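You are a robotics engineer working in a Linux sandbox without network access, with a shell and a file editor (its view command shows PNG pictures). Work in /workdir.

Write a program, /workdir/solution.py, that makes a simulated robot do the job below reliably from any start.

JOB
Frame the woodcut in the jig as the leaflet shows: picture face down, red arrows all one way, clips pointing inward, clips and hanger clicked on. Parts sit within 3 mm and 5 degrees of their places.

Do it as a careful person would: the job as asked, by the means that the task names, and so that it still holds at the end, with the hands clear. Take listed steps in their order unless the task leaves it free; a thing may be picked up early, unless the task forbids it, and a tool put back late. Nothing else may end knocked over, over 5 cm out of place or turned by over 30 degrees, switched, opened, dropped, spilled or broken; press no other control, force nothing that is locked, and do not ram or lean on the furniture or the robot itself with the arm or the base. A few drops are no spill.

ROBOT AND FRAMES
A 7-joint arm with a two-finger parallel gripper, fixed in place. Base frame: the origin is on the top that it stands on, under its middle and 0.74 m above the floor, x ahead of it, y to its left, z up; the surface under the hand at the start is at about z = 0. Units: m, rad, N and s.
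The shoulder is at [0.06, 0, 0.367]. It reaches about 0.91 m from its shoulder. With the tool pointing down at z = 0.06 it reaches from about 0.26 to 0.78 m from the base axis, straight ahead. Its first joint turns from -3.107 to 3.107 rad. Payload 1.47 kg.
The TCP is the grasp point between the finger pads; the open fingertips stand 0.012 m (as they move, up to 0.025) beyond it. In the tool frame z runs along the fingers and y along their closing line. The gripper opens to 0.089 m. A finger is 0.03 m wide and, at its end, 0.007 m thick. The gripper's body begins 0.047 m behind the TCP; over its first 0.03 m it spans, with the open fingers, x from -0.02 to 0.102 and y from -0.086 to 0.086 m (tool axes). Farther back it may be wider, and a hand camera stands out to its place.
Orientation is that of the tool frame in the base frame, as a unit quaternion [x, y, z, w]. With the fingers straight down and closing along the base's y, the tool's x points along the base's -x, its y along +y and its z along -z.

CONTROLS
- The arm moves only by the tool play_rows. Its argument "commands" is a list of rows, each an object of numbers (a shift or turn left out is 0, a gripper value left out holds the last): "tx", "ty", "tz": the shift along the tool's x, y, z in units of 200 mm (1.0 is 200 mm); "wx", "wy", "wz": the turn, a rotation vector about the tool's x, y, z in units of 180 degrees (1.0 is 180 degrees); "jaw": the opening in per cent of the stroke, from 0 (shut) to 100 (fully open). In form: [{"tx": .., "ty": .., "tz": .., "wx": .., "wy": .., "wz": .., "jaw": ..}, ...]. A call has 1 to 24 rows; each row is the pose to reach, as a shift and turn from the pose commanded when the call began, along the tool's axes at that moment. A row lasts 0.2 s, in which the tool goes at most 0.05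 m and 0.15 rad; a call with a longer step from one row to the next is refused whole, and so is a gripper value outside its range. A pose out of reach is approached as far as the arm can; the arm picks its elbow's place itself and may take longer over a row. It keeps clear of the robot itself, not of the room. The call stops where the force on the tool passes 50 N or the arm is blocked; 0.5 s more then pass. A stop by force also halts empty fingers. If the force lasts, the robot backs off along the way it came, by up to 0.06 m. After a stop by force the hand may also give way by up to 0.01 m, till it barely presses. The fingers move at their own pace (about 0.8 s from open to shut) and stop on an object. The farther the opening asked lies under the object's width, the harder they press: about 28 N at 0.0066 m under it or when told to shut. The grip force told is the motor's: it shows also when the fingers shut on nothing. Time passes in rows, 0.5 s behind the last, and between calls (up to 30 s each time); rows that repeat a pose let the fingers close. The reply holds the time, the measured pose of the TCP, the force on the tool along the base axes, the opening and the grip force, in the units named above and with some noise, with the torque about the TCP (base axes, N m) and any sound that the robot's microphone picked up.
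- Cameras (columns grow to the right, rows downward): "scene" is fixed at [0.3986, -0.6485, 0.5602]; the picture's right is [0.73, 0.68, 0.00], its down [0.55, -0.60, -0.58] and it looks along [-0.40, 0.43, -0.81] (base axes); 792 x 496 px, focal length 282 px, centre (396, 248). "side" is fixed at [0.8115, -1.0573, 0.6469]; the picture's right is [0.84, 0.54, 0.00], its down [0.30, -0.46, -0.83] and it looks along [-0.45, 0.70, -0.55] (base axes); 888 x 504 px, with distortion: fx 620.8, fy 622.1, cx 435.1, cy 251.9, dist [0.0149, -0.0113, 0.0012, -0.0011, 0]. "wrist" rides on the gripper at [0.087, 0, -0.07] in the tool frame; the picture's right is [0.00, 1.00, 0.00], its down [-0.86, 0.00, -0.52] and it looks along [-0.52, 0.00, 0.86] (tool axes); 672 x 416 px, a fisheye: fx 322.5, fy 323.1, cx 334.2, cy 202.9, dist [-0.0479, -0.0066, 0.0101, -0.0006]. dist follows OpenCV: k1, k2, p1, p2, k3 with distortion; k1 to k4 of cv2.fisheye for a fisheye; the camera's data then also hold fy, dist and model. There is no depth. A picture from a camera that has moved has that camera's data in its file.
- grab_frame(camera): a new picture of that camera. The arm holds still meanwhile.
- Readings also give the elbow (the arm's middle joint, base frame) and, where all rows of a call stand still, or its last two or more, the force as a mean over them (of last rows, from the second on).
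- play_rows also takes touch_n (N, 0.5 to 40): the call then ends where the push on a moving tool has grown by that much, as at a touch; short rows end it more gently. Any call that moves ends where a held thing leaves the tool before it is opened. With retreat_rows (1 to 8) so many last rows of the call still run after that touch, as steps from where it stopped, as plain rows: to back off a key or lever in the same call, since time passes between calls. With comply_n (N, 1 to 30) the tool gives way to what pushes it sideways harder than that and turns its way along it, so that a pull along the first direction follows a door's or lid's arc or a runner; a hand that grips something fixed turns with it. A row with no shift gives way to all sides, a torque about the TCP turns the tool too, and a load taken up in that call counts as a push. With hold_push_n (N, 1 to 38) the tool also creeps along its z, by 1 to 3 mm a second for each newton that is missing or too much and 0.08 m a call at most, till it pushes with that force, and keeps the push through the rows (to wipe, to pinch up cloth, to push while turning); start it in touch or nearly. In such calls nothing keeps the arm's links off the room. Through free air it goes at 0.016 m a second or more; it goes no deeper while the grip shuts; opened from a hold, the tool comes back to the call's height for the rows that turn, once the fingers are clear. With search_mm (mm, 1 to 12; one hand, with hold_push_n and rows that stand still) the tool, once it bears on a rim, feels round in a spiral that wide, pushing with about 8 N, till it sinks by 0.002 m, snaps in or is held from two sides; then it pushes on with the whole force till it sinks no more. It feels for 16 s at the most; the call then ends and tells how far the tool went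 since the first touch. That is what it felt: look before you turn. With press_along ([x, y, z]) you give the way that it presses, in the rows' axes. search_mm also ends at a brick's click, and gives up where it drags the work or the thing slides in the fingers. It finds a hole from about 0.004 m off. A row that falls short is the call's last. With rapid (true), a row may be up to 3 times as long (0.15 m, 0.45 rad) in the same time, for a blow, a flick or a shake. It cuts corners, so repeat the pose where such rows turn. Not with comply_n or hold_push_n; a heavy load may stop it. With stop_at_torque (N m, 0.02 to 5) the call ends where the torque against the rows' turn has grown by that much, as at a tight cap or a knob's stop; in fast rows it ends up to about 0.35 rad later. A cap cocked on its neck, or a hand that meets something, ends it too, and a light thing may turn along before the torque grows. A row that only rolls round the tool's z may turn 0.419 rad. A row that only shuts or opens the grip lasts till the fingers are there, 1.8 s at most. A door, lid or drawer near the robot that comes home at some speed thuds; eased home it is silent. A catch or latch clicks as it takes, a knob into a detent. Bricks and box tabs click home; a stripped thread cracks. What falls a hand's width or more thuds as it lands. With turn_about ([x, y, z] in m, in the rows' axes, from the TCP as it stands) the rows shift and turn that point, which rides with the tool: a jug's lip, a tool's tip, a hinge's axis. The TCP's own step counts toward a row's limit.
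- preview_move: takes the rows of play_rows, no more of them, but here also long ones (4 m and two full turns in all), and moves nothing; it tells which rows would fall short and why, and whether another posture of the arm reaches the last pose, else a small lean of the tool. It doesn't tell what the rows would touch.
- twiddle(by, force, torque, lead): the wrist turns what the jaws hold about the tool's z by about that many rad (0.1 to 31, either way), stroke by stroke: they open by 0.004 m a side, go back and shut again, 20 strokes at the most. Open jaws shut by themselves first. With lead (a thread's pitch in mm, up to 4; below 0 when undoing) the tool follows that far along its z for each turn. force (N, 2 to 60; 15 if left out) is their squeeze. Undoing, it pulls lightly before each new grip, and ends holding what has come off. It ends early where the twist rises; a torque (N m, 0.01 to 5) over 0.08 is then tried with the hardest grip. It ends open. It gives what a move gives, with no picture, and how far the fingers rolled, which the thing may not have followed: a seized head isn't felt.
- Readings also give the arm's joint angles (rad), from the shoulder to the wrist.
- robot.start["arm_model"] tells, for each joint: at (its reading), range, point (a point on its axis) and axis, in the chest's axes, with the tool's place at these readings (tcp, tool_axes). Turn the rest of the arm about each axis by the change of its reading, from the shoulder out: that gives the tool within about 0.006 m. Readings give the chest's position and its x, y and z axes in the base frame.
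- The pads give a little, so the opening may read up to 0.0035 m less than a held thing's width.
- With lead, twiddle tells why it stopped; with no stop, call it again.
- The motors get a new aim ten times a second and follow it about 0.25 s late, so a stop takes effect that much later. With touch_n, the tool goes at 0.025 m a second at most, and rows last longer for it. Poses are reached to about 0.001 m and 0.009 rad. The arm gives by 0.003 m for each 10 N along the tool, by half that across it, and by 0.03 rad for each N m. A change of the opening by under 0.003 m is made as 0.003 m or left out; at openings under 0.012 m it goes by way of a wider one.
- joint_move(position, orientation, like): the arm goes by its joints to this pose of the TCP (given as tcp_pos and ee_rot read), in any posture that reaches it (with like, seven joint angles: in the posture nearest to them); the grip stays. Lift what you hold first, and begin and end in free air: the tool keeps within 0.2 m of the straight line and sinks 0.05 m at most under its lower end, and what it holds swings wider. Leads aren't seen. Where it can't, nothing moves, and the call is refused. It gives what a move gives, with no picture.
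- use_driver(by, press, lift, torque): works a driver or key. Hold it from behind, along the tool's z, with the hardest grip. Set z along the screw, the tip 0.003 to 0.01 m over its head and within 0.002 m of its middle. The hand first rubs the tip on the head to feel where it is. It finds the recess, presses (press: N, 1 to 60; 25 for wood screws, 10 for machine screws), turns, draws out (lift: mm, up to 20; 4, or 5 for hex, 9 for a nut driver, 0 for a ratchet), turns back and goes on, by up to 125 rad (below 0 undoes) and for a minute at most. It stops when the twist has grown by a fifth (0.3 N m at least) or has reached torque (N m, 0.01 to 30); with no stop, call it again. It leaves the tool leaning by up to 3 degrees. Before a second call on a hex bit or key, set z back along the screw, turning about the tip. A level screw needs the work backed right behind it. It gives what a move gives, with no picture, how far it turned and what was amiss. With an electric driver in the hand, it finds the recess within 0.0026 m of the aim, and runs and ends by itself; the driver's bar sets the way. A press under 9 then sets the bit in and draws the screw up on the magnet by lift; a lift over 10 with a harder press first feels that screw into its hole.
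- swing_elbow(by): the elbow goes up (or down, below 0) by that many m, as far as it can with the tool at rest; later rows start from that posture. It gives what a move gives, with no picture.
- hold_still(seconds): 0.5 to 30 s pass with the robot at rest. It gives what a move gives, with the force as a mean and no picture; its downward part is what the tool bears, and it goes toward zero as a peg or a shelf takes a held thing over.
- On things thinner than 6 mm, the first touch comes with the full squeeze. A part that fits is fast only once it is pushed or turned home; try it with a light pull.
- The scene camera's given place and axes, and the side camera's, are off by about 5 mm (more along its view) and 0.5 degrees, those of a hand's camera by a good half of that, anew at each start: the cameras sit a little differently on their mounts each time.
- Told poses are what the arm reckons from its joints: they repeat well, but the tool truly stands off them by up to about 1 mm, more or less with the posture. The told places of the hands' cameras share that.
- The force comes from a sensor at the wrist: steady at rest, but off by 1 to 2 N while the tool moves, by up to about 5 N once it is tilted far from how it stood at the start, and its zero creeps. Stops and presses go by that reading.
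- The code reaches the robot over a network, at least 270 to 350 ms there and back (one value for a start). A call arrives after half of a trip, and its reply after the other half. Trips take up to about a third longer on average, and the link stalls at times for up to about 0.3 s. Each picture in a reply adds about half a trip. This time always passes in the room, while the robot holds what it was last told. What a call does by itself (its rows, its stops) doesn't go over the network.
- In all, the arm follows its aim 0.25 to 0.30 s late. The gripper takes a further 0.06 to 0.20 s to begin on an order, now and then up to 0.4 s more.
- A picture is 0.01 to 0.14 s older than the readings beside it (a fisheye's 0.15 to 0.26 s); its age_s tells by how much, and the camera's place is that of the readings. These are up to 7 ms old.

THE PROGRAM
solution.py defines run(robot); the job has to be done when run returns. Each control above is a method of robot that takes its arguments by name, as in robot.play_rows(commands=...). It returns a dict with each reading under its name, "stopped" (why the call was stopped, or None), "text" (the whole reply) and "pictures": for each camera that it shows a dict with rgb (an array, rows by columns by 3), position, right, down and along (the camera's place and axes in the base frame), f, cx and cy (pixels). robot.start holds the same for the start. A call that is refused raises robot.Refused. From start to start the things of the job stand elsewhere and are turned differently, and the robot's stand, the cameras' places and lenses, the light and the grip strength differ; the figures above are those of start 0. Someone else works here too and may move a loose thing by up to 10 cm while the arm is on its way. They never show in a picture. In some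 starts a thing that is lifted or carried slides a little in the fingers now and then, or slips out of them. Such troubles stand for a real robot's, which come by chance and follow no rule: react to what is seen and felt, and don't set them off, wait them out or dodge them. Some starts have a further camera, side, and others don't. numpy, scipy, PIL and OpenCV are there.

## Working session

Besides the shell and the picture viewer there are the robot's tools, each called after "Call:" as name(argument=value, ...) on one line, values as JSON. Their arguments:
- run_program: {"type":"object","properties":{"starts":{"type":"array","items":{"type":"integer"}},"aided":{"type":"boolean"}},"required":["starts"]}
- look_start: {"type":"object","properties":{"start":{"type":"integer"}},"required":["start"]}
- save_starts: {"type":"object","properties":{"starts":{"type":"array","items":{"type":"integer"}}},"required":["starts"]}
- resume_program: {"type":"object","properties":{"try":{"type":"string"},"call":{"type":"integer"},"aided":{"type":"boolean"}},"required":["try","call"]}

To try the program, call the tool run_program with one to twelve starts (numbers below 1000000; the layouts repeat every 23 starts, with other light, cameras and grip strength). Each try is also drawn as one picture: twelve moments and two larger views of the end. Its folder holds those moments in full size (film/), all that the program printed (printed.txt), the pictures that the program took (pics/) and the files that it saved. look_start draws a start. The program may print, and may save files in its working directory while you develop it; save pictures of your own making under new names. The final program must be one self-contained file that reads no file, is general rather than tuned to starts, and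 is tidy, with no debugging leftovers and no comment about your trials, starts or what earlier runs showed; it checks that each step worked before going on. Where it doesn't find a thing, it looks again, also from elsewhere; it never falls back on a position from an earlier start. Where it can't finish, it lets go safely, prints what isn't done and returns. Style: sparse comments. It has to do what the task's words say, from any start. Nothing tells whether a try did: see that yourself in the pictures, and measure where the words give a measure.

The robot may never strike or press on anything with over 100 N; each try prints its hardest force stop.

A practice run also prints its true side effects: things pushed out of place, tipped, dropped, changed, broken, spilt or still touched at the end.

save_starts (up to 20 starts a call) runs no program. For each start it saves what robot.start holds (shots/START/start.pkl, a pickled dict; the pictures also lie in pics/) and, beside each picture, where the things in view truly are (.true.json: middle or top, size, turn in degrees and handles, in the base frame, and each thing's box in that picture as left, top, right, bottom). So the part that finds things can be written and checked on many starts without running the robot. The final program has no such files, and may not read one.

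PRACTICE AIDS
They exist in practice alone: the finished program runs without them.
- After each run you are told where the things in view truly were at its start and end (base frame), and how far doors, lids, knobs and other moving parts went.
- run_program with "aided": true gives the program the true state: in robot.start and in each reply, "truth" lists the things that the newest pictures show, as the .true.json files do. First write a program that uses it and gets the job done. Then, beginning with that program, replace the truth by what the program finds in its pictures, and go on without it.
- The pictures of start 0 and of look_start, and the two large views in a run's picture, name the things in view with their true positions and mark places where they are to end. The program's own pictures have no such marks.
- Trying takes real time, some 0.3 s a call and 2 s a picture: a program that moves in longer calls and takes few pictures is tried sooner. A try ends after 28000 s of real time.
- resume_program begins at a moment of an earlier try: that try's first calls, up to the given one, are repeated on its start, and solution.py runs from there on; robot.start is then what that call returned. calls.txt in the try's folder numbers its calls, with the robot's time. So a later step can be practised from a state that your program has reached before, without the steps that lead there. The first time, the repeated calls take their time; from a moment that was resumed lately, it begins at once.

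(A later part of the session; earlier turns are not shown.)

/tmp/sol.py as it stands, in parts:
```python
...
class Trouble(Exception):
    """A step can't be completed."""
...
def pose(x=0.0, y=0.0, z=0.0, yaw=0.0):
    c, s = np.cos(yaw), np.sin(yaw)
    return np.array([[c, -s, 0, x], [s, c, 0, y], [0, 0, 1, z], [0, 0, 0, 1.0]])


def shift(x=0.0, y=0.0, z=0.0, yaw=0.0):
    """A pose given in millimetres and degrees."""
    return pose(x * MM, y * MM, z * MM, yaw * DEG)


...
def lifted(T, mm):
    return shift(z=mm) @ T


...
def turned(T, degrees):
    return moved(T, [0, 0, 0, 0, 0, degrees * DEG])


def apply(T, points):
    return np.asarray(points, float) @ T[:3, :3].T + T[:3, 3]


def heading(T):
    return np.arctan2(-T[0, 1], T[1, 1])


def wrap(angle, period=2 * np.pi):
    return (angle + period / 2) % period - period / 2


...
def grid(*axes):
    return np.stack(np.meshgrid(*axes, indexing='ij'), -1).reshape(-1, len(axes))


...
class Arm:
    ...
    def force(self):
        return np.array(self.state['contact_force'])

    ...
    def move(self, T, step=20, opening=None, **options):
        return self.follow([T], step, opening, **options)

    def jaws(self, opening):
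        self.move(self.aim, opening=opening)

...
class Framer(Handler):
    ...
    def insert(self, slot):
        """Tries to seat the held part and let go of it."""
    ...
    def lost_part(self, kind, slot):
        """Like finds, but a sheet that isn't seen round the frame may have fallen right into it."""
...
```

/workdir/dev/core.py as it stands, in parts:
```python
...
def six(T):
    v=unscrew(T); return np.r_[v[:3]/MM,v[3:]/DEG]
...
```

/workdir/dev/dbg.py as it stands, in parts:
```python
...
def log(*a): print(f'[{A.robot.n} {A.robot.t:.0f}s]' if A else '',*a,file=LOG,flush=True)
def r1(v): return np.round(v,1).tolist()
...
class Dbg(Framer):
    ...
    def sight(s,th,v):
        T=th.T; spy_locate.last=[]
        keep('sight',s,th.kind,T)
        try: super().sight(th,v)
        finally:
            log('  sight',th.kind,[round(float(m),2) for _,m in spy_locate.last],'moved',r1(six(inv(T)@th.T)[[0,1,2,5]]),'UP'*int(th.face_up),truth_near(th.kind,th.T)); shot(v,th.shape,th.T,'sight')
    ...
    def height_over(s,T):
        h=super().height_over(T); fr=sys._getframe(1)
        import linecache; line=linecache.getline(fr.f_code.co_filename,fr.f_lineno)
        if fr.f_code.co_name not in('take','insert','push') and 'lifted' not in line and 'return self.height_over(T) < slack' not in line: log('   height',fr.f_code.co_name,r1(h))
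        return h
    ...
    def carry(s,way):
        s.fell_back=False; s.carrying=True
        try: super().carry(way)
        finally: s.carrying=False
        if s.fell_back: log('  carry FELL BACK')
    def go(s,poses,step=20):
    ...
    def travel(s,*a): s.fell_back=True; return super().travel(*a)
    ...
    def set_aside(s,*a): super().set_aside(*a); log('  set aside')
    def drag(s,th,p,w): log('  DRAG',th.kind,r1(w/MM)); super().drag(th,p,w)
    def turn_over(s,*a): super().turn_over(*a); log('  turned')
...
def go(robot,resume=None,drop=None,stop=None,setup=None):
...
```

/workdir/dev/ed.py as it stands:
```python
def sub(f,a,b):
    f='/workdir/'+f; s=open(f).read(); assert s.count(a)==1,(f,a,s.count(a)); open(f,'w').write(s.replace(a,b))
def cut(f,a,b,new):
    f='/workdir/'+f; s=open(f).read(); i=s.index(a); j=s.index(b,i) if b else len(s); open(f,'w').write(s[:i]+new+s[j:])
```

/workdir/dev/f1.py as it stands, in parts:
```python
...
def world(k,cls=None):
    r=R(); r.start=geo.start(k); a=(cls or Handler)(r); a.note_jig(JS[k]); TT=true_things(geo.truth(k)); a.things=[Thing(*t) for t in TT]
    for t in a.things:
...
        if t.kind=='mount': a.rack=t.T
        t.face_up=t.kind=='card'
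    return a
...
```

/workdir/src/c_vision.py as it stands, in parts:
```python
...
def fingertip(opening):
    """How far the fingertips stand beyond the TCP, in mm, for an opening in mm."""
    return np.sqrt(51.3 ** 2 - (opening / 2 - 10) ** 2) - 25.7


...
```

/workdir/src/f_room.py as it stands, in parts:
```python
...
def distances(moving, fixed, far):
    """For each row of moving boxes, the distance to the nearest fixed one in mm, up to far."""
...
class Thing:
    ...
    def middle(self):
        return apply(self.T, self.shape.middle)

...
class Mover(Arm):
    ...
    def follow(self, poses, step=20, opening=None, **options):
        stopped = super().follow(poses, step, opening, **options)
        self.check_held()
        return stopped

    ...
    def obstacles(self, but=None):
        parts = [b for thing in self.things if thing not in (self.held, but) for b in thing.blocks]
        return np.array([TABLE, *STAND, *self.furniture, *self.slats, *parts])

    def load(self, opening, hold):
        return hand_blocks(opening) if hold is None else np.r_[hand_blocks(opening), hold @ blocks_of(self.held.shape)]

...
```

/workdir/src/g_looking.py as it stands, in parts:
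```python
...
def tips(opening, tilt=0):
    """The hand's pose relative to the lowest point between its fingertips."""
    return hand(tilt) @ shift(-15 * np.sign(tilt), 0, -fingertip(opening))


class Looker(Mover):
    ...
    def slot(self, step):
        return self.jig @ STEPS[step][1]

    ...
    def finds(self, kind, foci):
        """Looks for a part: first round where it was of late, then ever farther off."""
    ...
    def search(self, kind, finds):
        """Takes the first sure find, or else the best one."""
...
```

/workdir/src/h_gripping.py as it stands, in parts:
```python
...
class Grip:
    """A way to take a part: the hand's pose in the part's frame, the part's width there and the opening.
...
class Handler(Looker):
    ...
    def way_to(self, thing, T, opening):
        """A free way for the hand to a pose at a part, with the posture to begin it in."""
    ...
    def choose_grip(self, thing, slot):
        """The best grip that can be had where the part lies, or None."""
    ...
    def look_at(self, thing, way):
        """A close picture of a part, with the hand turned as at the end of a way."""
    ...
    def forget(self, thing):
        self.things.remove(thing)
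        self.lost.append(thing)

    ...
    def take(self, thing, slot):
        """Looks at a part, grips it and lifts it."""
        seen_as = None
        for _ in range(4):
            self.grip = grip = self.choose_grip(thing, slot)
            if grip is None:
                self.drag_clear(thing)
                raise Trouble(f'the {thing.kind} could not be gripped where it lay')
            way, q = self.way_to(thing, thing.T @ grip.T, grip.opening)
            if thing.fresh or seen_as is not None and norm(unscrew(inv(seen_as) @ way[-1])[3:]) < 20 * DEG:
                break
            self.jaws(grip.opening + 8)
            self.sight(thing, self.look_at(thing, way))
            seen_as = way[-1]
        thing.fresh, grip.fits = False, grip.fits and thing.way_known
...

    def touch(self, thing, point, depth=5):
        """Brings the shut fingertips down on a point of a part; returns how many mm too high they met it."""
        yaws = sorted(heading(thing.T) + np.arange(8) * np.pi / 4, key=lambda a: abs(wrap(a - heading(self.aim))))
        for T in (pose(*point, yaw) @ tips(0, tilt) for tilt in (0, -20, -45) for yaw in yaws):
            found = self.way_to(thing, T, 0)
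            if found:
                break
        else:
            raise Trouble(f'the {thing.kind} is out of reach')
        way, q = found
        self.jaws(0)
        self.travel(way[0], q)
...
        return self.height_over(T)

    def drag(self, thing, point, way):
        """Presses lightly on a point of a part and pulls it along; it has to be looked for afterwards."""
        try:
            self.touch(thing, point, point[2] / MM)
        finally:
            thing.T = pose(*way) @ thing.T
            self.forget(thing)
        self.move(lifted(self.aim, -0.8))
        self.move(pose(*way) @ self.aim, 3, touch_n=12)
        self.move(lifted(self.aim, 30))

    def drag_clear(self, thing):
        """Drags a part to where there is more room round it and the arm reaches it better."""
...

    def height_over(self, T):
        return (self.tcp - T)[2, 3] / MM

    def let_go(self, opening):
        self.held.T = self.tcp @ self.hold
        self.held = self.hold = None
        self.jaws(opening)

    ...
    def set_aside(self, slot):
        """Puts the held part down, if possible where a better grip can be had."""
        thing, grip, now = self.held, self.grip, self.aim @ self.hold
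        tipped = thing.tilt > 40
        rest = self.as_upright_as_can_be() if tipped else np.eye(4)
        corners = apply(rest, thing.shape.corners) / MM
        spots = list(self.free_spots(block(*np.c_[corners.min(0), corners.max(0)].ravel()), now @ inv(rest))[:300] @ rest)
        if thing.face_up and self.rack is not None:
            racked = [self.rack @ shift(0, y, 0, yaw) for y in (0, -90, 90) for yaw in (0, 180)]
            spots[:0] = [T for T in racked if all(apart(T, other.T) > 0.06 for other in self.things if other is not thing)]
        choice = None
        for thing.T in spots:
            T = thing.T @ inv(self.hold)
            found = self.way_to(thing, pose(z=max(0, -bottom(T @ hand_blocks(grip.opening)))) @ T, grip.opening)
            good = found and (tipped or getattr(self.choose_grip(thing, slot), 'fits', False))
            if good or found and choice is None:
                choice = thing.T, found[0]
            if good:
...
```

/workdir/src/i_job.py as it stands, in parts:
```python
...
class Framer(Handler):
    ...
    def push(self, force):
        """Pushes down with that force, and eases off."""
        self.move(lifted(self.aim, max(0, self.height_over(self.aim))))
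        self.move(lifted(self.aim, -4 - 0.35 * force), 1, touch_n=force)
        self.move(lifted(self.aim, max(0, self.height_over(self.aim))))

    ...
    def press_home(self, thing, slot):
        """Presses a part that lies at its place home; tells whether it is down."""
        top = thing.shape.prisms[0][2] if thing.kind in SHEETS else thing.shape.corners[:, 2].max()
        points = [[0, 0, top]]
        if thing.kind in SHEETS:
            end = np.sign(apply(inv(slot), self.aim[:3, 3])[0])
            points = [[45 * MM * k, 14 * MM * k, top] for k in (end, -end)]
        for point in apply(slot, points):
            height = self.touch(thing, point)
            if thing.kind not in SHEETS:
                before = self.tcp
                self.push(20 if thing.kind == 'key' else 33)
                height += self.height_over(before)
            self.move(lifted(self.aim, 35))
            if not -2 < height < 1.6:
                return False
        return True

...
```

Call:
resume_program(try="023_start3", call=738, aided=true)

```text
start 3: the program ran to its end; ended at 2751 s after 605 calls; force stops 0; side effects: none; picture: runs/024_start3/film.png
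truly, at the start (base frame, m): long frame rail middle [0.516, -0.481, 0.015], turned 35.0 degrees; long frame rail middle [0.513, -0.643, 0.015], turned 16.0 degrees; short frame rail middle [0.388, -0.271, 0.015], turned 177.0 degrees; short frame rail middle [0.351, -0.122, 0.015], turned 126.0 degrees; dovetail key middle [0.229, -0.337, 0.009], turned 35.0 degrees; dovetail key middle [0.209, -0.562, 0.009], turned -50.0 degrees; dovetail key middle [0.491, -0.23, 0.009], turned 168.0 degrees; dovetail key middle [0.491, -0.27, 0.009], turned 65.0 degrees; acrylic pane middle [0.346, -0.74, 0.014], turned 105.0 degrees; window mount middle [0.259, -0.763, 0.013], turned 105.0 degrees; woodcut card middle [0.172, -0.786, 0.013], turned 105.0 degrees; backing board middle [0.196, -0.206, 0.017], turned 80.0 degrees; frame clip middle [0.527, -0.053, 0.006], turned 69.0 degrees; frame clip middle [0.593, -0.177, 0.006], turned 54.0 degrees; frame clip middle [0.442, -0.379, 0.006], turned -19.0 degrees; frame clip middle [0.321, -0.328, 0.006], turned -12.0 degrees
truly, at the end (base frame, m): long frame rail middle [0.338, -0.481, 0.024], turned 90.0 degrees; long frame rail middle [0.262, -0.481, 0.024], turned -90.0 degrees; short frame rail middle [0.3, -0.397, 0.024], turned -180.0 degrees; short frame rail middle [0.3, -0.563, 0.024], turned 0.0 degrees; dovetail key middle [0.261, -0.397, 0.028], turned -135.0 degrees; dovetail key middle [0.262, -0.564, 0.028], turned 135.0 degrees; dovetail key middle [0.338, -0.397, 0.028], turned -45.0 degrees; dovetail key middle [0.339, -0.564, 0.028], turned -135.0 degrees; acrylic pane middle [0.3, -0.48, 0.02], turned 90.0 degrees; window mount middle [0.3, -0.48, 0.023], turned -90.0 degrees; woodcut card middle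 [0.168, -0.601, 0.001], turned 92.0 degrees; backing board middle [0.196, -0.206, 0.017], turned 80.0 degrees; frame clip middle [0.527, -0.053, 0.006], turned 69.0 degrees; frame clip middle [0.593, -0.177, 0.006], turned 54.0 degrees; frame clip middle [0.442, -0.379, 0.006], turned -19.0 degrees; frame clip middle [0.321, -0.328, 0.006], turned -12.0 degrees
ise Trouble(f'the {STEPS[step][0]} could not be fitted')
core.Trouble: the card could not be fitted

end (10, 24) 1343 2750.6 621
```

```bash
cd /workdir; python dev/sm.py 024 1200; sed -n 1,60p runs/024_start3/log.txt | cut -c1-170
```

```text
== 024_start3
738 S9 mount: e0.39@34,-89,1t17 DRAG h-15.9 T(mount could not be gripped where it lay) |757 e0.4@26,-95,0t19 DRAG h-14.8 T(mount could not be gripped where it lay) |776 e0.38@26,-95,-3t12 DRAG h-9.5 T(mount could not be gripped where it lay) |795 e0.45@20,-100,-4t12 DRAG h-9.4 T(mount could not be gripped where it lay) |814 e0.38@16,-105,-5t10 DRAG h-8.1 T(mount could not be gripped where it lay) |833 e0.43@15,-106,-4t10 DRAG h-8.1 T(mount could not be gripped where it lay) |852 e0.3@13,-110,-9t0 DRAG T(mount could not be gripped where it lay) |871 e0.45@5,-123,-9t0 T(grip on mount failed) |891 e0.5@-48,-154,-9t0
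928 S10 card: aside |943 SLIP |956 e0.47@-200,74,3t0 aside |980 SLIP |994 e0.65@-121,135,-9t0 aside |1015 aside |1030 T(grip on card failed) |1043 e0.65@-117,137,-9t0 aside |1065 aside |1080 aside |1095 aside |1111 aside |1126 T(grip on card failed) |1139 e0.55@-119,143,-9t0 aside |1161 SLIP |1175 e0.63@-120,137,-9t0 SLIP |1197 e0.61@-121,134,-9t0 aside |1219 SLIP |1233 e0.61@-120,135,-9t0 T(grip on card failed) |1252 e0.62@-122,132,-9t0 aside |1273 SLIP |1287 e0.61@-120,136,-9t0 aside |1309 T(grip on card failed) |1322 e0.6@-122,136,-9t0 SLIP Traceback (most recent call last):@1343,2751s
core.Trouble: the card could not be fitted
[738 0s] STEP 9 mount 1
[749 1504s]   EXAMINE mount 0.39 [34.4, -89.3, 1.1] tilt 17 off 45  true[0.2, -0.5, 0.3, -0.8] tilt18/17
[749 1504s]   DRAG mount [25.0, -43.3]
[753 1521s]    height touch -15.9
[756 1527s]   TROUBLE the mount could not be gripped where it lay
[757 1529s]  again 9 mount 2
[768 1548s]   EXAMINE mount 0.4 [26.0, -94.7, 0.2] tilt 19 off 40  true[-0.4, -1.0, 0.4, -0.4] tilt18/19
[768 1548s]   DRAG mount [8.7, 5.0]
[772 1565s]    height touch -14.8
[775 1569s]   TROUBLE the mount could not be gripped where it lay
[776 1570s]  again 9 mount 3
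[787 1589s]   EXAMINE mount 0.38 [26.3, -94.9, -3.4] tilt 12 off 10  true[0.3, 0.1, 0.6, -0.6] tilt12/12
[787 1589s]   DRAG mount [25.0, -43.3]
[791 1606s]    height touch -9.5
[794 1612s]   TROUBLE the mount could not be gripped where it lay
[795 1614s]  again 9 mount 4
[806 1633s]   EXAMINE mount 0.45 [19.6, -99.5, -3.5] tilt 12 off 42  true[0.0, 0.3, 0.8, -0.2] tilt11/12
[806 1633s]   DRAG mount [43.3, -25.0]
[810 1649s]    height touch -9.4
[813 1656s]   TROUBLE the mount could not be gripped where it lay
[814 1658s]  again 9 mount 5
[825 1676s]   EXAMINE mount 0.38 [16.4, -105.0, -4.7] tilt 10 off 44  true[-0.2, 0.8, 1.0, -0.2] tilt9/10
[825 1676s]   DRAG mount [25.0, -43.3]
[829 1691s]    height touch -8.1
[832 1698s]   TROUBLE the mount could not be gripped where it lay
[833 1699s]  again 9 mount 6
[844 1718s]   EXAMINE mount 0.43 [14.9, -106.2, -4.2] tilt 10 off 48  true[-0.6, 0.8, 0.6, -0.2] tilt9/10
[844 1718s]   DRAG mount [21.7, -12.5]
[848 1734s]    height touch -8.1
[851 1739s]   TROUBLE the mount could not be gripped where it lay
[852 1741s]  again 9 mount 7
[863 1759s]   EXAMINE mount 0.3 [13.4, -109.5, -8.6] tilt 0 off 21  true[0.1, -0.8, -0.2, -0.4] tilt0/0
[863 1759s]   DRAG mount [43.3, -25.0]
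[867 1774s]    height touch -0.6
[870 1779s]   TROUBLE the mount could not be gripped where it lay
[871 1781s]  again 9 mount 8
[882 1800s]   EXAMINE mount 0.45 [5.3, -123.1, -8.6] tilt 0 off 34  true[-0.2, 0.1, -0.2, -0.4] tilt0/0
[890 1823s]   TROUBLE the grip on the mount failed
[891 1824s]  again 9 mount 9
[902 1845s]   EXAMINE mount 0.5 [-48.3, -154.1, -8.6] tilt 0 off 62  true[0.7, -0.1, -0.2, 0.2] tilt0/0
[909 1864s]   took mount tilt 0 w 58 58.1 fits True short -0.6 part tilt 0
[912 1869s]   hold mount [0.5, 0.3, -0.7] o 58.1 true[0.9, -0.2, 1.2, -0.0] tilt6/7
[914 1873s]    height insert_sheet 0.7
[920 1884s]    height touch -0.4
[927 1896s]    height touch -0.3
[928 1897s] STEP 10 card 1
[932 1903s]   sight card [0.91, 0.42] moved [-2.2, -2.3, 0.0, -0.1] UP true[-0.2, 0.2, -0.3, 0.1] tilt0/0
[938 1914s]   took card tilt 15 w 58 58.1 fits False short 0.3 part tilt 0
[943 1923s]   set aside
[943 1923s]  again 10 card 2
[947 1927s]   sight card [0.9, 0.47] moved [-0.2, 0.1, 0.0, -0.3] UP true[0.4, -0.8, -0.3, 0.3] tilt0/0
[953 1938s]   took card tilt 35 w 58 58.1 fits True short 0.2 part tilt 0
[954 1941s]   TROUBLE the part has slipped out
[956 1943s]  again 10 card 3
[969 1964s]   EXAMINE card 0.47 [-200.0, 74.5, 2.7] tilt 0 off 112 UP true[-0.2, -0.3, -0.5, 0.0] tilt1/0
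[975 1982s]   took card tilt 0 w 58 58.1 fits False short -0.2 part tilt 0
[980 1996s]   set aside
[980 1996s]  again 10 card 4
[984 2000s]   sight card [0.42, 0.96] moved [-0.3, -0.0, 0.0, 0.6] UP true[0.3, -1.0, -0.2, -0.6] tilt0/0
[991 2012s]   took card tilt 0 w 58 58.1 fits False short -0.2 part tilt 0
```

```bash
cd /workdir; grep -n -E "^ *(75[2-6]|79[0-4]|86[6-9])\b" runs/024_start3/calls.txt | cut -c1-260 | head -20; head -5 runs/024_start3/calls.txt | cut -c1-200; grep -E "took|TROUBLE|sight" runs/024_start3/log.txt | sed -n 20,62p | cut -c1-130
```

```text
752:752 1516.8 s play_rows
753:753 1520.8 s play_rows
754:754 1521.8 s play_rows
755:755 1526.1 s play_rows
756:756 1527.3 s play_rows
790:790 1602.2 s play_rows
791:791 1605.7 s play_rows
792:792 1606.8 s play_rows
793:793 1611.0 s play_rows
794:794 1612.3 s play_rows
866:866 1772.0 s play_rows
867:867 1774.4 s play_rows
868:868 1775.5 s play_rows
869:869 1778.0 s play_rows
1 1.6 s play_rows
2 5.1 s joint_move
3 6.5 s hold_still
4 6.8 s grab_frame
5 9.8 s joint_move
[1019 2075s]   sight card [0.38, 0.86] moved [-1.4, 0.4, 0.0, -0.4] UP true[0.4, 0.6, -0.2, 0.4] tilt0/0
[1025 2086s]   took card tilt 0 w 58 58.1 fits False short -0.5 part tilt 0
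[1034 2104s]   sight card [0.39, 0.84] moved [-2.1, -0.5, 0.0, -0.0] UP true[0.1, 0.5, -0.2, 0.0] tilt0/0
[1042 2119s]   TROUBLE the grip on the card failed
[1060 2158s]   took card tilt 0 w 58 58.1 fits False short -0.5 part tilt 0
[1069 2176s]   sight card [0.42, 0.88] moved [-0.6, -0.0, 0.0, -0.2] UP true[0.6, 0.0, -0.2, 0.2] tilt0/0
[1075 2186s]   took card tilt 0 w 58 58.1 fits False short -0.6 part tilt 0
[1084 2204s]   sight card [0.38, 0.72] moved [-2.0, 0.3, 0.0, -0.3] UP true[0.0, 0.7, -0.2, 0.3] tilt0/0
[1090 2215s]   took card tilt 0 w 58 58.1 fits False short -0.4 part tilt 0
[1099 2233s]   sight card [0.39, 0.9] moved [-1.5, 0.2, 0.0, -0.3] UP true[0.5, 0.8, -0.2, 0.3] tilt0/0
[1106 2246s]   took card tilt 0 w 58 58.1 fits False short -0.4 part tilt 0
[1115 2264s]   sight card [0.38, 0.82] moved [-1.6, 0.0, 0.0, -0.0] UP true[0.6, 1.0, -0.2, 0.0] tilt0/0
[1121 2274s]   took card tilt 0 w 58 58.1 fits False short -0.5 part tilt 0
[1130 2291s]   sight card [0.42, 0.85] moved [-0.9, -0.0, 0.0, -0.2] UP true[-0.1, 1.0, -0.2, 0.2] tilt0/0
[1138 2306s]   TROUBLE the grip on the card failed
[1156 2346s]   took card tilt 0 w 58 58.1 fits False short -0.7 part tilt 0
[1165 2364s]   sight card [0.43, 0.9] moved [1.3, 0.3, 0.0, 0.2] UP true[-0.3, -0.3, -0.2, -0.2] tilt0/0
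[1172 2376s]   took card tilt 0 w 58 58.1 fits False short -0.2 part tilt 0
[1173 2381s]   TROUBLE the part has slipped out
[1192 2419s]   took card tilt 0 w 58 58.1 fits False short -0.7 part tilt 0
[1195 2431s]   TROUBLE the part has slipped out
[1214 2473s]   took card tilt 0 w 58 58.1 fits False short -0.4 part tilt 0
[1223 2491s]   sight card [0.42, 0.95] moved [0.3, -0.3, 0.0, 0.3] UP true[0.7, -0.7, -0.2, -0.3] tilt0/0
[1230 2503s]   took card tilt 0 w 58 58.1 fits False short -0.3 part tilt 0
[1231 2509s]   TROUBLE the part has slipped out
[1251 2549s]   TROUBLE the grip on the card failed
[1268 2587s]   took card tilt 0 w 58 58.1 fits False short -0.6 part tilt 0
[1277 2608s]   sight card [0.43, 0.93] moved [-0.5, 0.0, 0.0, -0.1] UP true[-0.5, 1.0, -0.2, 0.1] tilt0/0
[1284 2620s]   took card tilt 0 w 58 58.1 fits False short -0.2 part tilt 0
[1285 2626s]   TROUBLE the part has slipped out
[1304 2666s]   took card tilt 0 w 58 58.1 fits False short -0.5 part tilt 0
[1313 2684s]   sight card [0.42, 0.85] moved [0.6, -0.2, 0.0, 0.6] UP true[0.4, 0.2, -0.2, -0.6] tilt0/0
[1321 2699s]   TROUBLE the grip on the card failed
[1338 2735s]   took card tilt 0 w 58 58.1 fits False short -0.6 part tilt 0
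[1341 2747s]   TROUBLE the part has slipped out
```

```bash
cd /workdir; cat > solution.py <<'EOF'
import sys; sys.path.insert(0,'/workdir/dev')
import dbg
from dbg import *
def exp(s):
    th=[t for t in s.things if t.kind=='card'][0]; slot=s.slot(10)
    for rep in range(4):
      for press in (0.3,0.9,1.5):
        g=s.choose_grip(th,slot); way,q=s.way_to(th,th.T@g.T,g.opening)
        s.jaws(g.opening+8)
        try: s.sight(th,s.look_at(th,way))
        except Trouble:
            s.search('card',s.finds('card',[th.T])); th=s.things[-1]
        g=s.choose_grip(th,slot); way,q=s.way_to(th,th.T@g.T,g.opening)
        s.jaws(g.opening); s.travel(way[0],q); s.go(way[1:2]); growth=fingertip(g.width)-fingertip(g.opening)
        st=s.follow(way[2:]+[lifted(way[-1],-(2.5+growth))],4,touch_n=4); o=s.opening
        a=(round(s.height_over(way[-1]),2),r1(s.force[2]),round((s.aim-way[-1])[2,3]/MM,2),bool(st))
        s.move(lifted(s.tcp,growth-press)); b=(round(s.height_over(way[-1]),2),r1(s.force[2]))
        s.jaws(0); c=(round(s.height_over(way[-1]),2),r1(s.force),r1(s.opening),s.state['grip_force']); lean=r1(six(inv(way[-1])@s.tcp)[3:])
        if abs(s.opening-58)<2.5:
            s.move(lifted(way[-1],12),10); d=r1(s.opening); s.move(turned(lifted(way[-1],12),12)); s.move(lifted(way[-1],12)); e=r1(s.opening)
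            s.move(lifted(way[-1],2),3,touch_n=3)
        else: d=e=None; s.move(lifted(way[-1],8))
        print(press,'o',r1(o),'touch',a,'up',b,'shut',c,lean,'lift',d,e)
        s.jaws(66); s.move(lifted(way[-1],50))
    raise KeyboardInterrupt
def run(robot): dbg.go(robot,resume='/workdir/runs/024_start3/ck1030.pkl',setup=exp)
EOF
```

```text
(no output)
```

Call:
resume_program(try="024_start3", call=1030, aided=true)

```text
start 3: the program ran to its end; ended at 2412 s after 201 calls; force stops 0; side effects: none; picture: runs/025_start3/film.png
truly, at the start (base frame, m): long frame rail middle [0.516, -0.481, 0.015], turned 35.0 degrees; long frame rail middle [0.513, -0.643, 0.015], turned 16.0 degrees; short frame rail middle [0.388, -0.271, 0.015], turned 177.0 degrees; short frame rail middle [0.351, -0.122, 0.015], turned 126.0 degrees; dovetail key middle [0.229, -0.337, 0.009], turned 35.0 degrees; dovetail key middle [0.209, -0.562, 0.009], turned -50.0 degrees; dovetail key middle [0.491, -0.23, 0.009], turned 168.0 degrees; dovetail key middle [0.491, -0.27, 0.009], turned 65.0 degrees; acrylic pane middle [0.346, -0.74, 0.014], turned 105.0 degrees; window mount middle [0.259, -0.763, 0.013], turned 105.0 degrees; woodcut card middle [0.172, -0.786, 0.013], turned 105.0 degrees; backing board middle [0.196, -0.206, 0.017], turned 80.0 degrees; frame clip middle [0.527, -0.053, 0.006], turned 69.0 degrees; frame clip middle [0.593, -0.177, 0.006], turned 54.0 degrees; frame clip middle [0.442, -0.379, 0.006], turned -19.0 degrees; frame clip middle [0.321, -0.328, 0.006], turned -12.0 degrees
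truly, at the end (base frame, m): long frame rail middle [0.338, -0.481, 0.024], turned 90.0 degrees; long frame rail middle [0.262, -0.481, 0.024], turned -90.0 degrees; short frame rail middle [0.3, -0.397, 0.024], turned -180.0 degrees; short frame rail middle [0.3, -0.563, 0.024], turned 0.0 degrees; dovetail key middle [0.261, -0.397, 0.028], turned -135.0 degrees; dovetail key middle [0.262, -0.564, 0.028], turned 135.0 degrees; dovetail key middle [0.338, -0.397, 0.028], turned -45.0 degrees; dovetail key middle [0.339, -0.564, 0.028], turned -135.0 degrees; acrylic pane middle [0.3, -0.48, 0.02], turned 90.0 degrees; window mount middle [0.3, -0.48, 0.023], turned -90.0 degrees; woodcut card middle [0.259, -0.765, 0.013], turned 111.0 degrees; backing board middle [0.196, -0.206, 0.017], turned 80.0 degrees; frame clip middle [0.527, -0.053, 0.006], turned 69.0 degrees; frame clip middle [0.593, -0.177, 0.006], turned 54.0 degrees; frame clip middle [0.442, -0.379, 0.006], turned -19.0 degrees; frame clip middle [0.321, -0.328, 0.006], turned -12.0 degrees
0.3 o 70.0 touch (np.float64(-3.8), 2.4, np.float64(-5.36), False) up (np.float64(-3.3), -0.5) shut (np.float64(-1.4), [-0.6, 0.7, 1.9], 58.1, 27.6) [-0.0, 0.4, -0.1] lift 58.1 58.1
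0.9 o 70.0 touch (np.float64(-4.69), -0.7, np.float64(-5.36), False) up (np.float64(-3.29), -0.5) shut (np.float64(-2.19), [-0.7, -0.1, -0.3], 58.1, 27.9) [-0.1, -0.1, -0.1] lift 58.1 58.1
1.5 o 70.0 touch (np.float64(-4.89), -0.5, np.float64(-5.36), False) up (np.float64(-3.09), -0.7) shut (np.float64(-2.59), [-0.6, 0.7, 1.8], 58.1, 27.4) [-0.2, 0.3, 0.1] lift 58.1 58.1
0.3 o 70.0 touch (np.float64(-5.09), -0.2, np.float64(-5.36), False) up (np.float64(-2.59), -0.6) shut (np.float64(-2.19), [-0.6, 0.4, -0.6], 58.1, 27.5) [0.0, -0.1, -0.0] lift 58.1 58.1
0.9 o 70.0 touch (np.float64(-5.09), -0.1, np.float64(-5.36), False) up (np.float64(-2.79), -0.6) shut (np.float64(-2.39), [-0.6, 0.1, -0.2], 58.1, 28.5) [0.1, 0.2, -0.0] lift 58.1 58.1
1.5 o 70.0 touch (np.float64(-4.99), 0.1, np.float64(-5.36), False) up (np.float64(-3.09), -0.7) shut (np.float64(-2.59), [0.0, 0.1, 1.7], 58.1, 27.8) [0.1, 0.1, -0.2] lift 58.1 58.1
0.3 o 70.0 touch (np.float64(-5.09), -0.5, np.float64(-5.36), False) up (np.float64(-2.19), -0.3) shut (np.float64(-2.09), [-0.6, 0.2, -0.6], 58.1, 27.3) [-0.2, -0.0, 0.0] lift 58.1 58.1
0.9 o 70.0 touch (np.float64(-5.19), -0.3, np.float64(-5.36), False) up (np.float64(-3.09), -0.7) shut (np.float64(-2.59), [-0.7, 0.0, -0.3], 58.1, 27.9) [0.0, -0.1, -0.1] lift 58.1 58.1
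1.5 o 70.0 touch (np.float64(-4.79), -0.4, np.float64(-5.36), False) up (np.float64(-3.69), -0.5) shut (np.float64(-2.69), [0.0, 0.3, 1.8], 58.1, 27.5) [-0.1, 0.2, 0.3] lift 58.1 58.1
0.3 o 70.0 touch (np.float64(-5.19), 0.0, np.float64(-5.36), False) up (np.float64(-2.09), -0.7) shut (np.float64(-2.19), [-0.7, 0.1, -0.5], 58.1, 27.8) [-0.2, -0.0, 0.1] lift 58.1 58.1
0.9 o 70.0 touch (np.float64(-4.79), -0.4, np.float64(-5.36), False) up (np.float64(-2.69), -0.5) shut (np.float64(-2.49), [-0.5, 0.4, -0.4], 58.1, 28.0) [-0.2, -0.0, 0.1] lift 58.1 58.1
1.5 o 70.0 touch (np.float64(-4.89), -0.3, np.float64(-5.36), False) up (np.float64(-3.99), -0.2) shut (np.float64(-2.59), [-0.2, 0.0, 2.1], 58.1, 28.4) [-0.1, 0.0, 0.0] lift 58.1 58.1
end 0 1231 2412.1 115
```

```bash
cd /workdir; cat runs/025*/printed.txt | cut -c1-220
```

```text
0.3 o 70.0 touch (np.float64(-3.8), 2.4, np.float64(-5.36), False) up (np.float64(-3.3), -0.5) shut (np.float64(-1.4), [-0.6, 0.7, 1.9], 58.1, 27.6) [-0.0, 0.4, -0.1] lift 58.1 58.1
0.9 o 70.0 touch (np.float64(-4.69), -0.7, np.float64(-5.36), False) up (np.float64(-3.29), -0.5) shut (np.float64(-2.19), [-0.7, -0.1, -0.3], 58.1, 27.9) [-0.1, -0.1, -0.1] lift 58.1 58.1
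1.5 o 70.0 touch (np.float64(-4.89), -0.5, np.float64(-5.36), False) up (np.float64(-3.09), -0.7) shut (np.float64(-2.59), [-0.6, 0.7, 1.8], 58.1, 27.4) [-0.2, 0.3, 0.1] lift 58.1 58.1
0.3 o 70.0 touch (np.float64(-5.09), -0.2, np.float64(-5.36), False) up (np.float64(-2.59), -0.6) shut (np.float64(-2.19), [-0.6, 0.4, -0.6], 58.1, 27.5) [0.0, -0.1, -0.0] lift 58.1 58.1
0.9 o 70.0 touch (np.float64(-5.09), -0.1, np.float64(-5.36), False) up (np.float64(-2.79), -0.6) shut (np.float64(-2.39), [-0.6, 0.1, -0.2], 58.1, 28.5) [0.1, 0.2, -0.0] lift 58.1 58.1
1.5 o 70.0 touch (np.float64(-4.99), 0.1, np.float64(-5.36), False) up (np.float64(-3.09), -0.7) shut (np.float64(-2.59), [0.0, 0.1, 1.7], 58.1, 27.8) [0.1, 0.1, -0.2] lift 58.1 58.1
0.3 o 70.0 touch (np.float64(-5.09), -0.5, np.float64(-5.36), False) up (np.float64(-2.19), -0.3) shut (np.float64(-2.09), [-0.6, 0.2, -0.6], 58.1, 27.3) [-0.2, -0.0, 0.0] lift 58.1 58.1
0.9 o 70.0 touch (np.float64(-5.19), -0.3, np.float64(-5.36), False) up (np.float64(-3.09), -0.7) shut (np.float64(-2.59), [-0.7, 0.0, -0.3], 58.1, 27.9) [0.0, -0.1, -0.1] lift 58.1 58.1
1.5 o 70.0 touch (np.float64(-4.79), -0.4, np.float64(-5.36), False) up (np.float64(-3.69), -0.5) shut (np.float64(-2.69), [0.0, 0.3, 1.8], 58.1, 27.5) [-0.1, 0.2, 0.3] lift 58.1 58.1
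0.3 o 70.0 touch (np.float64(-5.19), 0.0, np.float64(-5.36), False) up (np.float64(-2.09), -0.7) shut (np.float64(-2.19), [-0.7, 0.1, -0.5], 58.1, 27.8) [-0.2, -0.0, 0.1] lift 58.1 58.1
0.9 o 70.0 touch (np.float64(-4.79), -0.4, np.float64(-5.36), False) up (np.float64(-2.69), -0.5) shut (np.float64(-2.49), [-0.5, 0.4, -0.4], 58.1, 28.0) [-0.2, -0.0, 0.1] lift 58.1 58.1
1.5 o 70.0 touch (np.float64(-4.89), -0.3, np.float64(-5.36), False) up (np.float64(-3.99), -0.2) shut (np.float64(-2.59), [-0.2, 0.0, 2.1], 58.1, 28.4) [-0.1, 0.0, 0.0] lift 58.1 58.1
end 0 1231 2412.1 115
```

```bash
cd /workdir; head -12 runs/025*/log.txt | cut -c1-200; sed -n '/^\[99[0-9]/,/^\[1043/p' runs/024_start3/log.txt | cut -c1-200; cat > /tmp/q.py <<'EOF'
import sys; sys.path.insert(0,'/workdir/dev')
from core import *
for n in (994,1015,1030,1043):
    d=pickle.load(open(f'/workdir/runs/024_start3/ck{n}.pkl','rb'))
    print(n,[(t.kind,six(t.T),t.face_up) for t in d['things'] if t.kind=='card'],six(d['rack']))
EOF
python /tmp/q.py
```

```text
[1034 2108s]   sight card [0.02, 0.05] moved [0.0, 0.0, 0.0, 0.0] UP true-
[1043 2128s]   EXAMINE card 0.37 [-287.2, 38.9, 2.1] tilt 0 off 195 UP true[-0.1, -0.6, 1.0, -0.2] tilt0/0
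[1047 2145s]    height exp -3.8
[1049 2148s]    height exp -1.4
[1059 2162s]   sight card [0.91, 0.48] moved [0.6, 0.9, 1.3, 0.5] UP true[-0.5, -0.5, -0.3, 0.4] tilt0/0
[1063 2170s]    height exp -4.7
[1065 2172s]    height exp -2.2
[1075 2185s]   sight card [0.88, 0.47] moved [0.1, 0.7, 0.0, -0.0] UP true[-0.3, -0.3, -0.3, 0.4] tilt0/0
[1079 2192s]    height exp -4.9
[1081 2195s]    height exp -2.6
[1091 2207s]   sight card [0.91, 0.47] moved [0.0, -1.0, 0.0, 1.1] UP true[0.3, -0.5, -0.3, 0.2] tilt0/0
[1095 2214s]    height exp -5.1
[991 2012s]   took card tilt 0 w 58 58.1 fits False short -0.2 part tilt 0
[992 2018s]   TROUBLE the part has slipped out
[994 2021s]  again 10 card 5
[1004 2038s]   EXAMINE card 0.65 [-121.3, 135.3, -8.6] tilt 0 off 5 UP true[0.6, 0.3, -0.2, 0.3] tilt0/0
[1010 2057s]   took card tilt 0 w 58 58.1 fits False short -0.4 part tilt 0
[1015 2071s]   set aside
[1015 2071s]  again 10 card 6
[1019 2075s]   sight card [0.38, 0.86] moved [-1.4, 0.4, 0.0, -0.4] UP true[0.4, 0.6, -0.2, 0.4] tilt0/0
[1025 2086s]   took card tilt 0 w 58 58.1 fits False short -0.5 part tilt 0
[1030 2100s]   set aside
[1030 2100s]  again 10 card 7
[1034 2104s]   sight card [0.39, 0.84] moved [-2.1, -0.5, 0.0, -0.0] UP true[0.1, 0.5, -0.2, 0.0] tilt0/0
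[1042 2119s]   TROUBLE the grip on the card failed
[1043 2120s]  again 10 card 8
994 [] [ 259.41 -763.27   12.      0.      0.    104.97]
1015 [('card', array([ 160., -600.,    0.,   -0.,   -0.,  -90.]), np.True_)] [ 259.41 -763.27   12.      0.      0.    104.97]
1030 [('card', array([ 160., -600.,    0.,   -0.,   -0.,  -90.]), np.True_)] [ 259.41 -763.27   12.      0.      0.    104.97]
1043 [] [ 259.41 -763.27   12.      0.      0.    104.97]
```

```bash
cd /workdir/dev; cat > /tmp/p.py <<'EOF'
from ed import *
H='src/h_gripping.py'
sub(H,"""        self.move(lifted(self.aim, -0.8))
        self.move(pose(*way) @ self.aim, 3, touch_n=12)
""","""        self.follow([self.aim] * 3 + [pose(*way) @ self.aim], 2, hold_push_n=5, touch_n=15)
""")
EOF
PYTHONPATH=. python /tmp/p.py; cd ..; cat > solution.py <<'EOF'
import sys; sys.path.insert(0,'/workdir/dev')
import dbg
from dbg import *
def f1(x): return round(float(x),1)
def exp(s):
    slot=s.slot(9); s.search('mount',s.lost_part('mount',slot)); th=s.things[-1]
    for k in range(4):
        s.drag_clear(th); print('drag',s.state['stopped'],r1(s.force)); s.jaws(STROKE)
        s.search('mount',s.lost_part('mount',slot)); th=s.things[-1]
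        if th.tilt<3: break
    s.take(th,slot); 
    print(r1(six(th.T)))
    spot=shift(160,-600,0,-90); way,q=s.way_to(th,spot@inv(s.hold),66); s.carry(way[-2:]); s.follow(way[-2:]+[lifted(way[-1],-3)],3,touch_n=3); s.let_go(66); th.T=spot; s.move(lifted(s.aim,40))
    for rep in range(5):
      for press in (0.3,0.9,1.5):
        g=s.choose_grip(th,slot); way,q=s.way_to(th,th.T@g.T,g.opening)
        s.jaws(g.opening+8)
        try: s.sight(th,s.look_at(th,way))
        except Trouble:
            s.search('mount',s.finds('mount',[th.T])); th=s.things[-1]
        g=s.choose_grip(th,slot); way,q=s.way_to(th,th.T@g.T,g.opening)
        s.jaws(g.opening); s.travel(way[0],q); s.go(way[1:2]); growth=fingertip(g.width)-fingertip(g.opening)
        st=s.follow(way[2:]+[lifted(way[-1],-(2.5+growth))],4,touch_n=4); o=s.opening
        a=(f1(s.height_over(way[-1])),f1(s.force[2]),f1((s.aim-way[-1])[2,3]/MM),int(bool(st)))
        s.move(lifted(s.tcp,growth-press)); b=(f1(s.height_over(way[-1])),f1(s.force[2]))
        s.jaws(0); c=(f1(s.height_over(way[-1])),f1(s.force[2]),f1(s.opening)); lean=r1(six(inv(way[-1])@s.tcp)[3:5])
        if abs(s.opening-58)<2.5:
            s.move(lifted(way[-1],12),10); d=f1(s.opening); s.move(turned(lifted(way[-1],12),12)); s.move(lifted(way[-1],12)); e=f1(s.opening)
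            s.move(lifted(way[-1],2),3,touch_n=3)
        else: d=e=None; s.move(lifted(way[-1],8))
        print(press,'o',f1(o),'t',*a,'up',*b,'shut',*c,*lean,'lift',d,e)
        s.jaws(66); s.move(lifted(way[-1],50))
    raise KeyboardInterrupt
def run(robot): dbg.go(robot,resume='/workdir/runs/023_start3/ck738.pkl',setup=exp)
EOF
```

```text
(no output)
```

Call:
resume_program(try="023_start3", call=738, aided=true)

```text
start 3: the program ran to its end; ended at 1703 s after 90 calls; force stops 0; side effects: none; picture: runs/026_start3/film.png
truly, at the start (base frame, m): long frame rail middle [0.516, -0.481, 0.015], turned 35.0 degrees; long frame rail middle [0.513, -0.643, 0.015], turned 16.0 degrees; short frame rail middle [0.388, -0.271, 0.015], turned 177.0 degrees; short frame rail middle [0.351, -0.122, 0.015], turned 126.0 degrees; dovetail key middle [0.229, -0.337, 0.009], turned 35.0 degrees; dovetail key middle [0.209, -0.562, 0.009], turned -50.0 degrees; dovetail key middle [0.491, -0.23, 0.009], turned 168.0 degrees; dovetail key middle [0.491, -0.27, 0.009], turned 65.0 degrees; acrylic pane middle [0.346, -0.74, 0.014], turned 105.0 degrees; window mount middle [0.259, -0.763, 0.013], turned 105.0 degrees; woodcut card middle [0.172, -0.786, 0.013], turned 105.0 degrees; backing board middle [0.196, -0.206, 0.017], turned 80.0 degrees; frame clip middle [0.527, -0.053, 0.006], turned 69.0 degrees; frame clip middle [0.593, -0.177, 0.006], turned 54.0 degrees; frame clip middle [0.442, -0.379, 0.006], turned -19.0 degrees; frame clip middle [0.321, -0.328, 0.006], turned -12.0 degrees
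truly, at the end (base frame, m): long frame rail middle [0.338, -0.481, 0.024], turned 90.0 degrees; long frame rail middle [0.262, -0.481, 0.024], turned -90.0 degrees; short frame rail middle [0.3, -0.397, 0.024], turned -180.0 degrees; short frame rail middle [0.3, -0.563, 0.024], turned 0.0 degrees; dovetail key middle [0.261, -0.397, 0.028], turned -135.0 degrees; dovetail key middle [0.262, -0.564, 0.028], turned 135.0 degrees; dovetail key middle [0.338, -0.397, 0.028], turned -45.0 degrees; dovetail key middle [0.339, -0.564, 0.028], turned -135.0 degrees; acrylic pane middle [0.3, -0.48, 0.02], turned 90.0 degrees; window mount middle [0.396, -0.459, 0.007], turned -90.0 degrees; woodcut card middle [0.174, -0.787, 0.013], turned 105.0 degrees; backing board middle [0.196, -0.206, 0.017], turned 80.0 degrees; frame clip middle [0.527, -0.053, 0.006], turned 69.0 degrees; frame clip middle [0.593, -0.177, 0.006], turned 54.0 degrees; frame clip middle [0.442, -0.379, 0.006], turned -19.0 degrees; frame clip middle [0.321, -0.328, 0.006], turned -12.0 degrees
drag None [0.1, -0.1, -0.7]
drag None [-0.3, -0.1, -0.8]
drag None [-0.3, -0.2, -0.7]
drag None [-0.3, -0.1, -0.8]
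kind} could not be gripped where it lay')
core.Trouble: the mount could not be gripped where it lay

end 0 828 1702.4 102
```

```bash
cd /workdir; grep -v -E "height|sight" runs/026*/log.txt | cut -c1-170 | head -30
```

```text
[749 1503s]   EXAMINE mount 0.39 [34.4, -89.2, 1.0] tilt 17 off 45  true[0.1, -0.6, 0.4, -0.8] tilt18/17
[749 1503s]   DRAG mount [25.0, -43.3]
[767 1548s]   EXAMINE mount 0.37 [26.9, -93.3, 0.5] tilt 17 off 41  true[0.7, -0.4, 0.8, -0.6] tilt16/17
[767 1548s]   DRAG mount [8.7, 5.0]
[785 1588s]   EXAMINE mount 0.42 [28.2, -96.3, -3.2] tilt 12 off 7  true[-0.4, 0.6, 0.5, -0.4] tilt11/12
[785 1588s]   DRAG mount [25.0, -43.3]
[803 1633s]   EXAMINE mount 0.37 [26.2, -95.3, -3.1] tilt 13 off 49  true[0.4, -0.6, 0.4, 0.1] tilt11/13
[803 1633s]   DRAG mount [25.0, -43.3]
[821 1677s]   EXAMINE mount 0.4 [23.3, -95.8, -3.3] tilt 12 off 47  true[-0.4, 0.1, 0.5, -0.0] tilt11/12
[821 1677s]   DRAG mount [25.0, -43.3]
[828 1702s] Traceback (most recent call last):
  File "/workdir/dev/dbg.py", line 110, in go
    if setup: setup(A)
              ~~~~~^^^
  File "solution.py", line 11, in exp
    s.take(th,slot);
    ~~~~~~^^^^^^^^^
  File "/workdir/dev/dbg.py", line 53, in take
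    super().take(th,slot); g=s.grip; log('  took',th.kind,'tilt',round(np.degrees(np.arccos(-g.T[2,2]))),'w',g.width,r1(s.opening),'fits',g.fits,'short',r1(six(inv(s.hold
    ~~~~~~~~~~~~^^^^^^^^^
  File "/workdir/src/h_gripping.py", line 185, in take
    raise Trouble(f'the {thing.kind} could not be gripped where it lay')
core.Trouble: the mount could not be gripped where it lay
```

```bash
cd /workdir/dev; cat > /tmp/p.py <<'EOF'
from ed import *
H='src/h_gripping.py'
cut(H,"    def touch(self","    def height_over",'''    def touch(self, thing, place, depth=5, turns=8):
        """Brings the shut fingertips down on a place; returns how many mm too high they met something."""
        places = [turned(place, 360 * k / turns) for k in range(turns)]
        places.sort(key=lambda T: abs(wrap(heading(T) - heading(self.aim))))
        for T in (place @ tips(0, tilt) for tilt in (0, -20, -45) for place in places):
            found = self.way_to(thing, T, 0)
            if found:
                break
        else:
            raise Trouble(f'the {thing.kind} is out of reach')
        way, q = found
        self.jaws(0)
        self.travel(way[0], q)
        self.follow(way[1:-1], 5, touch_n=5) or self.move(lifted(T, -depth), 2, touch_n=3)
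        return self.height_over(T)

    def slide(self, thing, way):
        """Takes a part along with the fingertips; it has to be looked for afterwards."""
        thing.T = pose(*way) @ thing.T
        self.forget(thing)
        self.move(pose(*way) @ self.aim, 3, touch_n=12)
        self.move(lifted(self.aim, 30))

    def drag(self, thing, point, way):
        """Presses lightly on a point of a part and pulls it along."""
        self.touch(thing, pose(*point, heading(thing.T)), point[2] / MM)
        self.move(lifted(self.aim, -0.8))
        self.slide(thing, way)

    def shove(self, thing):
        """Pushes a part from the side, to where there is more room round it and the arm reaches it better."""
        def merit(way):
            room = distances(np.array([pose(*way * u) @ thing.blocks for u in np.linspace(0, 1, 8)]), fixed, 40)
            reach = norm(thing.middle[:2] + way - self.chain.points[0, :2])
            return room[-1] + 3 * (room.min() - room[0]) - 300 * max(0.15, abs(reach - 0.45)) - 100 * norm(way)

        heights = apply(thing.T, thing.shape.corners)[:, 2]
        fixed = np.array([B for B in self.obstacles(thing) if apply(B, CUBE)[:, 2].max() > heights.min() + 3 * MM])
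        x, y = thing.T[:2, np.abs(thing.T[2, :2]).argmin()]
        sides = [pose(*thing.middle[:2], 0, np.arctan2(y, x) + k * np.pi / 2) for k in range(4)]
        pushes = [(side, turned(side, a)[:2, 1] * length * MM) for side in sides for a in (0, 35, -35) for length in (18, 33, 53)]
        pushes.sort(key=lambda push: 3 * self.random.normal() - merit(push[1]))
        for side, way in pushes:
            points = apply(inv(side) @ thing.T, thing.shape.points) / MM
            points = points[np.abs(points[:, 0]) < 15]
            back = points[:, 1].min()
            top = points[points[:, 1] < back + 3, 2].max()
            with suppress(Trouble):
                self.touch(thing, side @ shift(0, back - 11, top - 1.5), top, 2)
                self.move(lifted(self.tcp, 0.8))
                return self.slide(thing, way)
        self.drag(thing, [*thing.middle[:2], heights.max()], pushes[0][1])

''')
sub(H,"self.drag_clear(thing)","self.shove(thing)")
sub(H,"""        if thing.face_up and self.rack is not None:
            racked = [self.rack @ shift(0, y, 0, yaw) for y in (0, -90, 90) for yaw in (0, 180)]
""","""        if thing.face_up:  # it can be turned over only from a rack, or from across the frame
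            spots[:0] = [self.jig @ shift(x, y, 22, yaw) for x, y, yaw in grid([38, -38], [18, -18], [90, -90])]
        if thing.face_up and self.rack is not None:
            racked = [self.rack @ shift(0, y, 0, yaw) for y in (0, -90, 90) for yaw in (0, 180)]
""")
I='src/i_job.py'
sub(I,"height = self.touch(thing, point)","height = self.touch(thing, pose(*point, heading(slot)))")
sub('dev/dbg.py',"def drag(s,th,p,w): log('  DRAG',th.kind,r1(w/MM)); super().drag(th,p,w)","def slide(s,th,w): log('  DRAG',sys._getframe(1).f_code.co_name,th.kind,r1(w/MM)); super().slide(th,w)")
EOF
PYTHONPATH=. python /tmp/p.py; cat f1.py; cat > m9.py <<'EOF'
# is there a place across the frame from which the face-up card can be turned?
from f1 import *
for k in range(23):
    a=world(k,Framer)
    for st,(kind,slot) in enumerate(STEPS[:10]):
        t=[t for t in a.things if t.kind==kind and not t.fitted][0]; t.T=a.slot(st); t.step=st
    c=[t for t in a.things if t.kind=='card'][0]; c.face_up=True; out=''
    for x,y,yaw in grid([38,-38],[18,-18],[90,-90]):
        c.T=a.jig@shift(x,y,22,yaw)
        g=Grip(shift(59),0,58,66,False,True)
        out+=' '+str(int(bool(a.way_to(c,c.T@g.T,66))))+str(int(getattr(a.choose_grip(c,a.slot(10)),'fits',False)))
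    print(k,out)
EOF
python m9.py
```

```text
from core import *
from xp import true_things
import geo,sys,time
JS=pickle.load(open('jigs.pkl','rb'))
for k in (1,3,8,10,13,17,18): JS[k]=pickle.load(open(f'../runs/017_start{k}/survey.pkl','rb'))[0]
class R: pass
def world(k,cls=None):
    r=R(); r.start=geo.start(k); a=(cls or Handler)(r); a.note_jig(JS[k]); TT=true_things(geo.truth(k)); a.things=[Thing(*t) for t in TT]
    for t in a.things:
        if t.kind in SLATS: a.slats+=list(t.T@SLATS[t.kind])
        if t.kind=='mount': a.rack=t.T
        t.face_up=t.kind=='card'
    return a
ORDER=['long rail','short rail','key','pane','mount','card','backing','clip']
if __name__=='__main__':
  for k in range(23):
    a=world(k); out=[]; t0=time.time()
    for kind in ORDER:
        for th in [t for t in a.things if t.kind==kind]:
            G=grips_of(th); res=None
            for i,g in enumerate(G):
                w=a.way_to(th,th.T@g.T,g.opening)
                if w: res=i; break
            rho=norm(th.T[:2,3]-[.06,0])
            if res is None: out.append(f'!!{kind} {six(inv(a.jig)@th.T)[[0,1,5]].round()} rho{rho:.2f} room{max(a.hand_room([th.T@g.T],g.opening,but=th)[0] for g in G):.0f}')
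            else:
                tilt=np.degrees(np.arccos(-g.T[2,2]))
                if tilt>1 and kind!='card' or not g.fits or (kind=='card' and res>1): out.append(f'{kind} {rho:.2f} t{tilt:.0f} w{g.width}'+' F'*(not g.fits)+' axial'*(len(w[0])>4))
            a.things.remove(th)
    print(k,round(time.time()-t0,1),out)
0  11 01 01 11 11 01 01 11
1  11 01 01 11 11 01 01 11
2  11 01 01 11 11 01 01 11
3  11 01 01 11 11 01 01 11
4  11 01 01 11 11 01 01 11
5  11 01 01 11 11 01 01 11
6  11 01 01 11 11 01 01 11
7  11 01 01 11 11 01 01 11
8  11 01 01 11 11 01 01 11
9  11 01 01 11 11 01 01 11
10  11 01 01 11 11 01 01 11
11  11 01 01 11 11 01 01 11
12  11 01 01 11 11 01 01 11
13  11 01 01 11 11 01 01 11
14  11 01 01 11 11 01 01 11
15  11 01 01 11 11 01 01 11
16  11 01 01 11 11 01 01 11
17  11 01 01 11 11 01 01 11
18  11 01 01 11 11 01 01 11
19  11 01 01 11 11 01 01 11
20  11 01 01 11 11 01 01 11
21  11 01 01 11 11 01 01 11
22  11 01 01 11 11 01 01 11
```

```bash
cd /workdir; cat > solution.py <<'EOF'
import sys; sys.path.insert(0,'/workdir/dev')
import dbg
def drop(s):
    if s.k==(10,1): return .55
def setup(s): s.rack=None
def run(robot): dbg.go(robot,resume='/workdir/runs/023_start3/ck738.pkl',stop=lambda s:s.k[0]>=11,drop=drop,setup=setup)
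EOF
```

```text
(no output)
```

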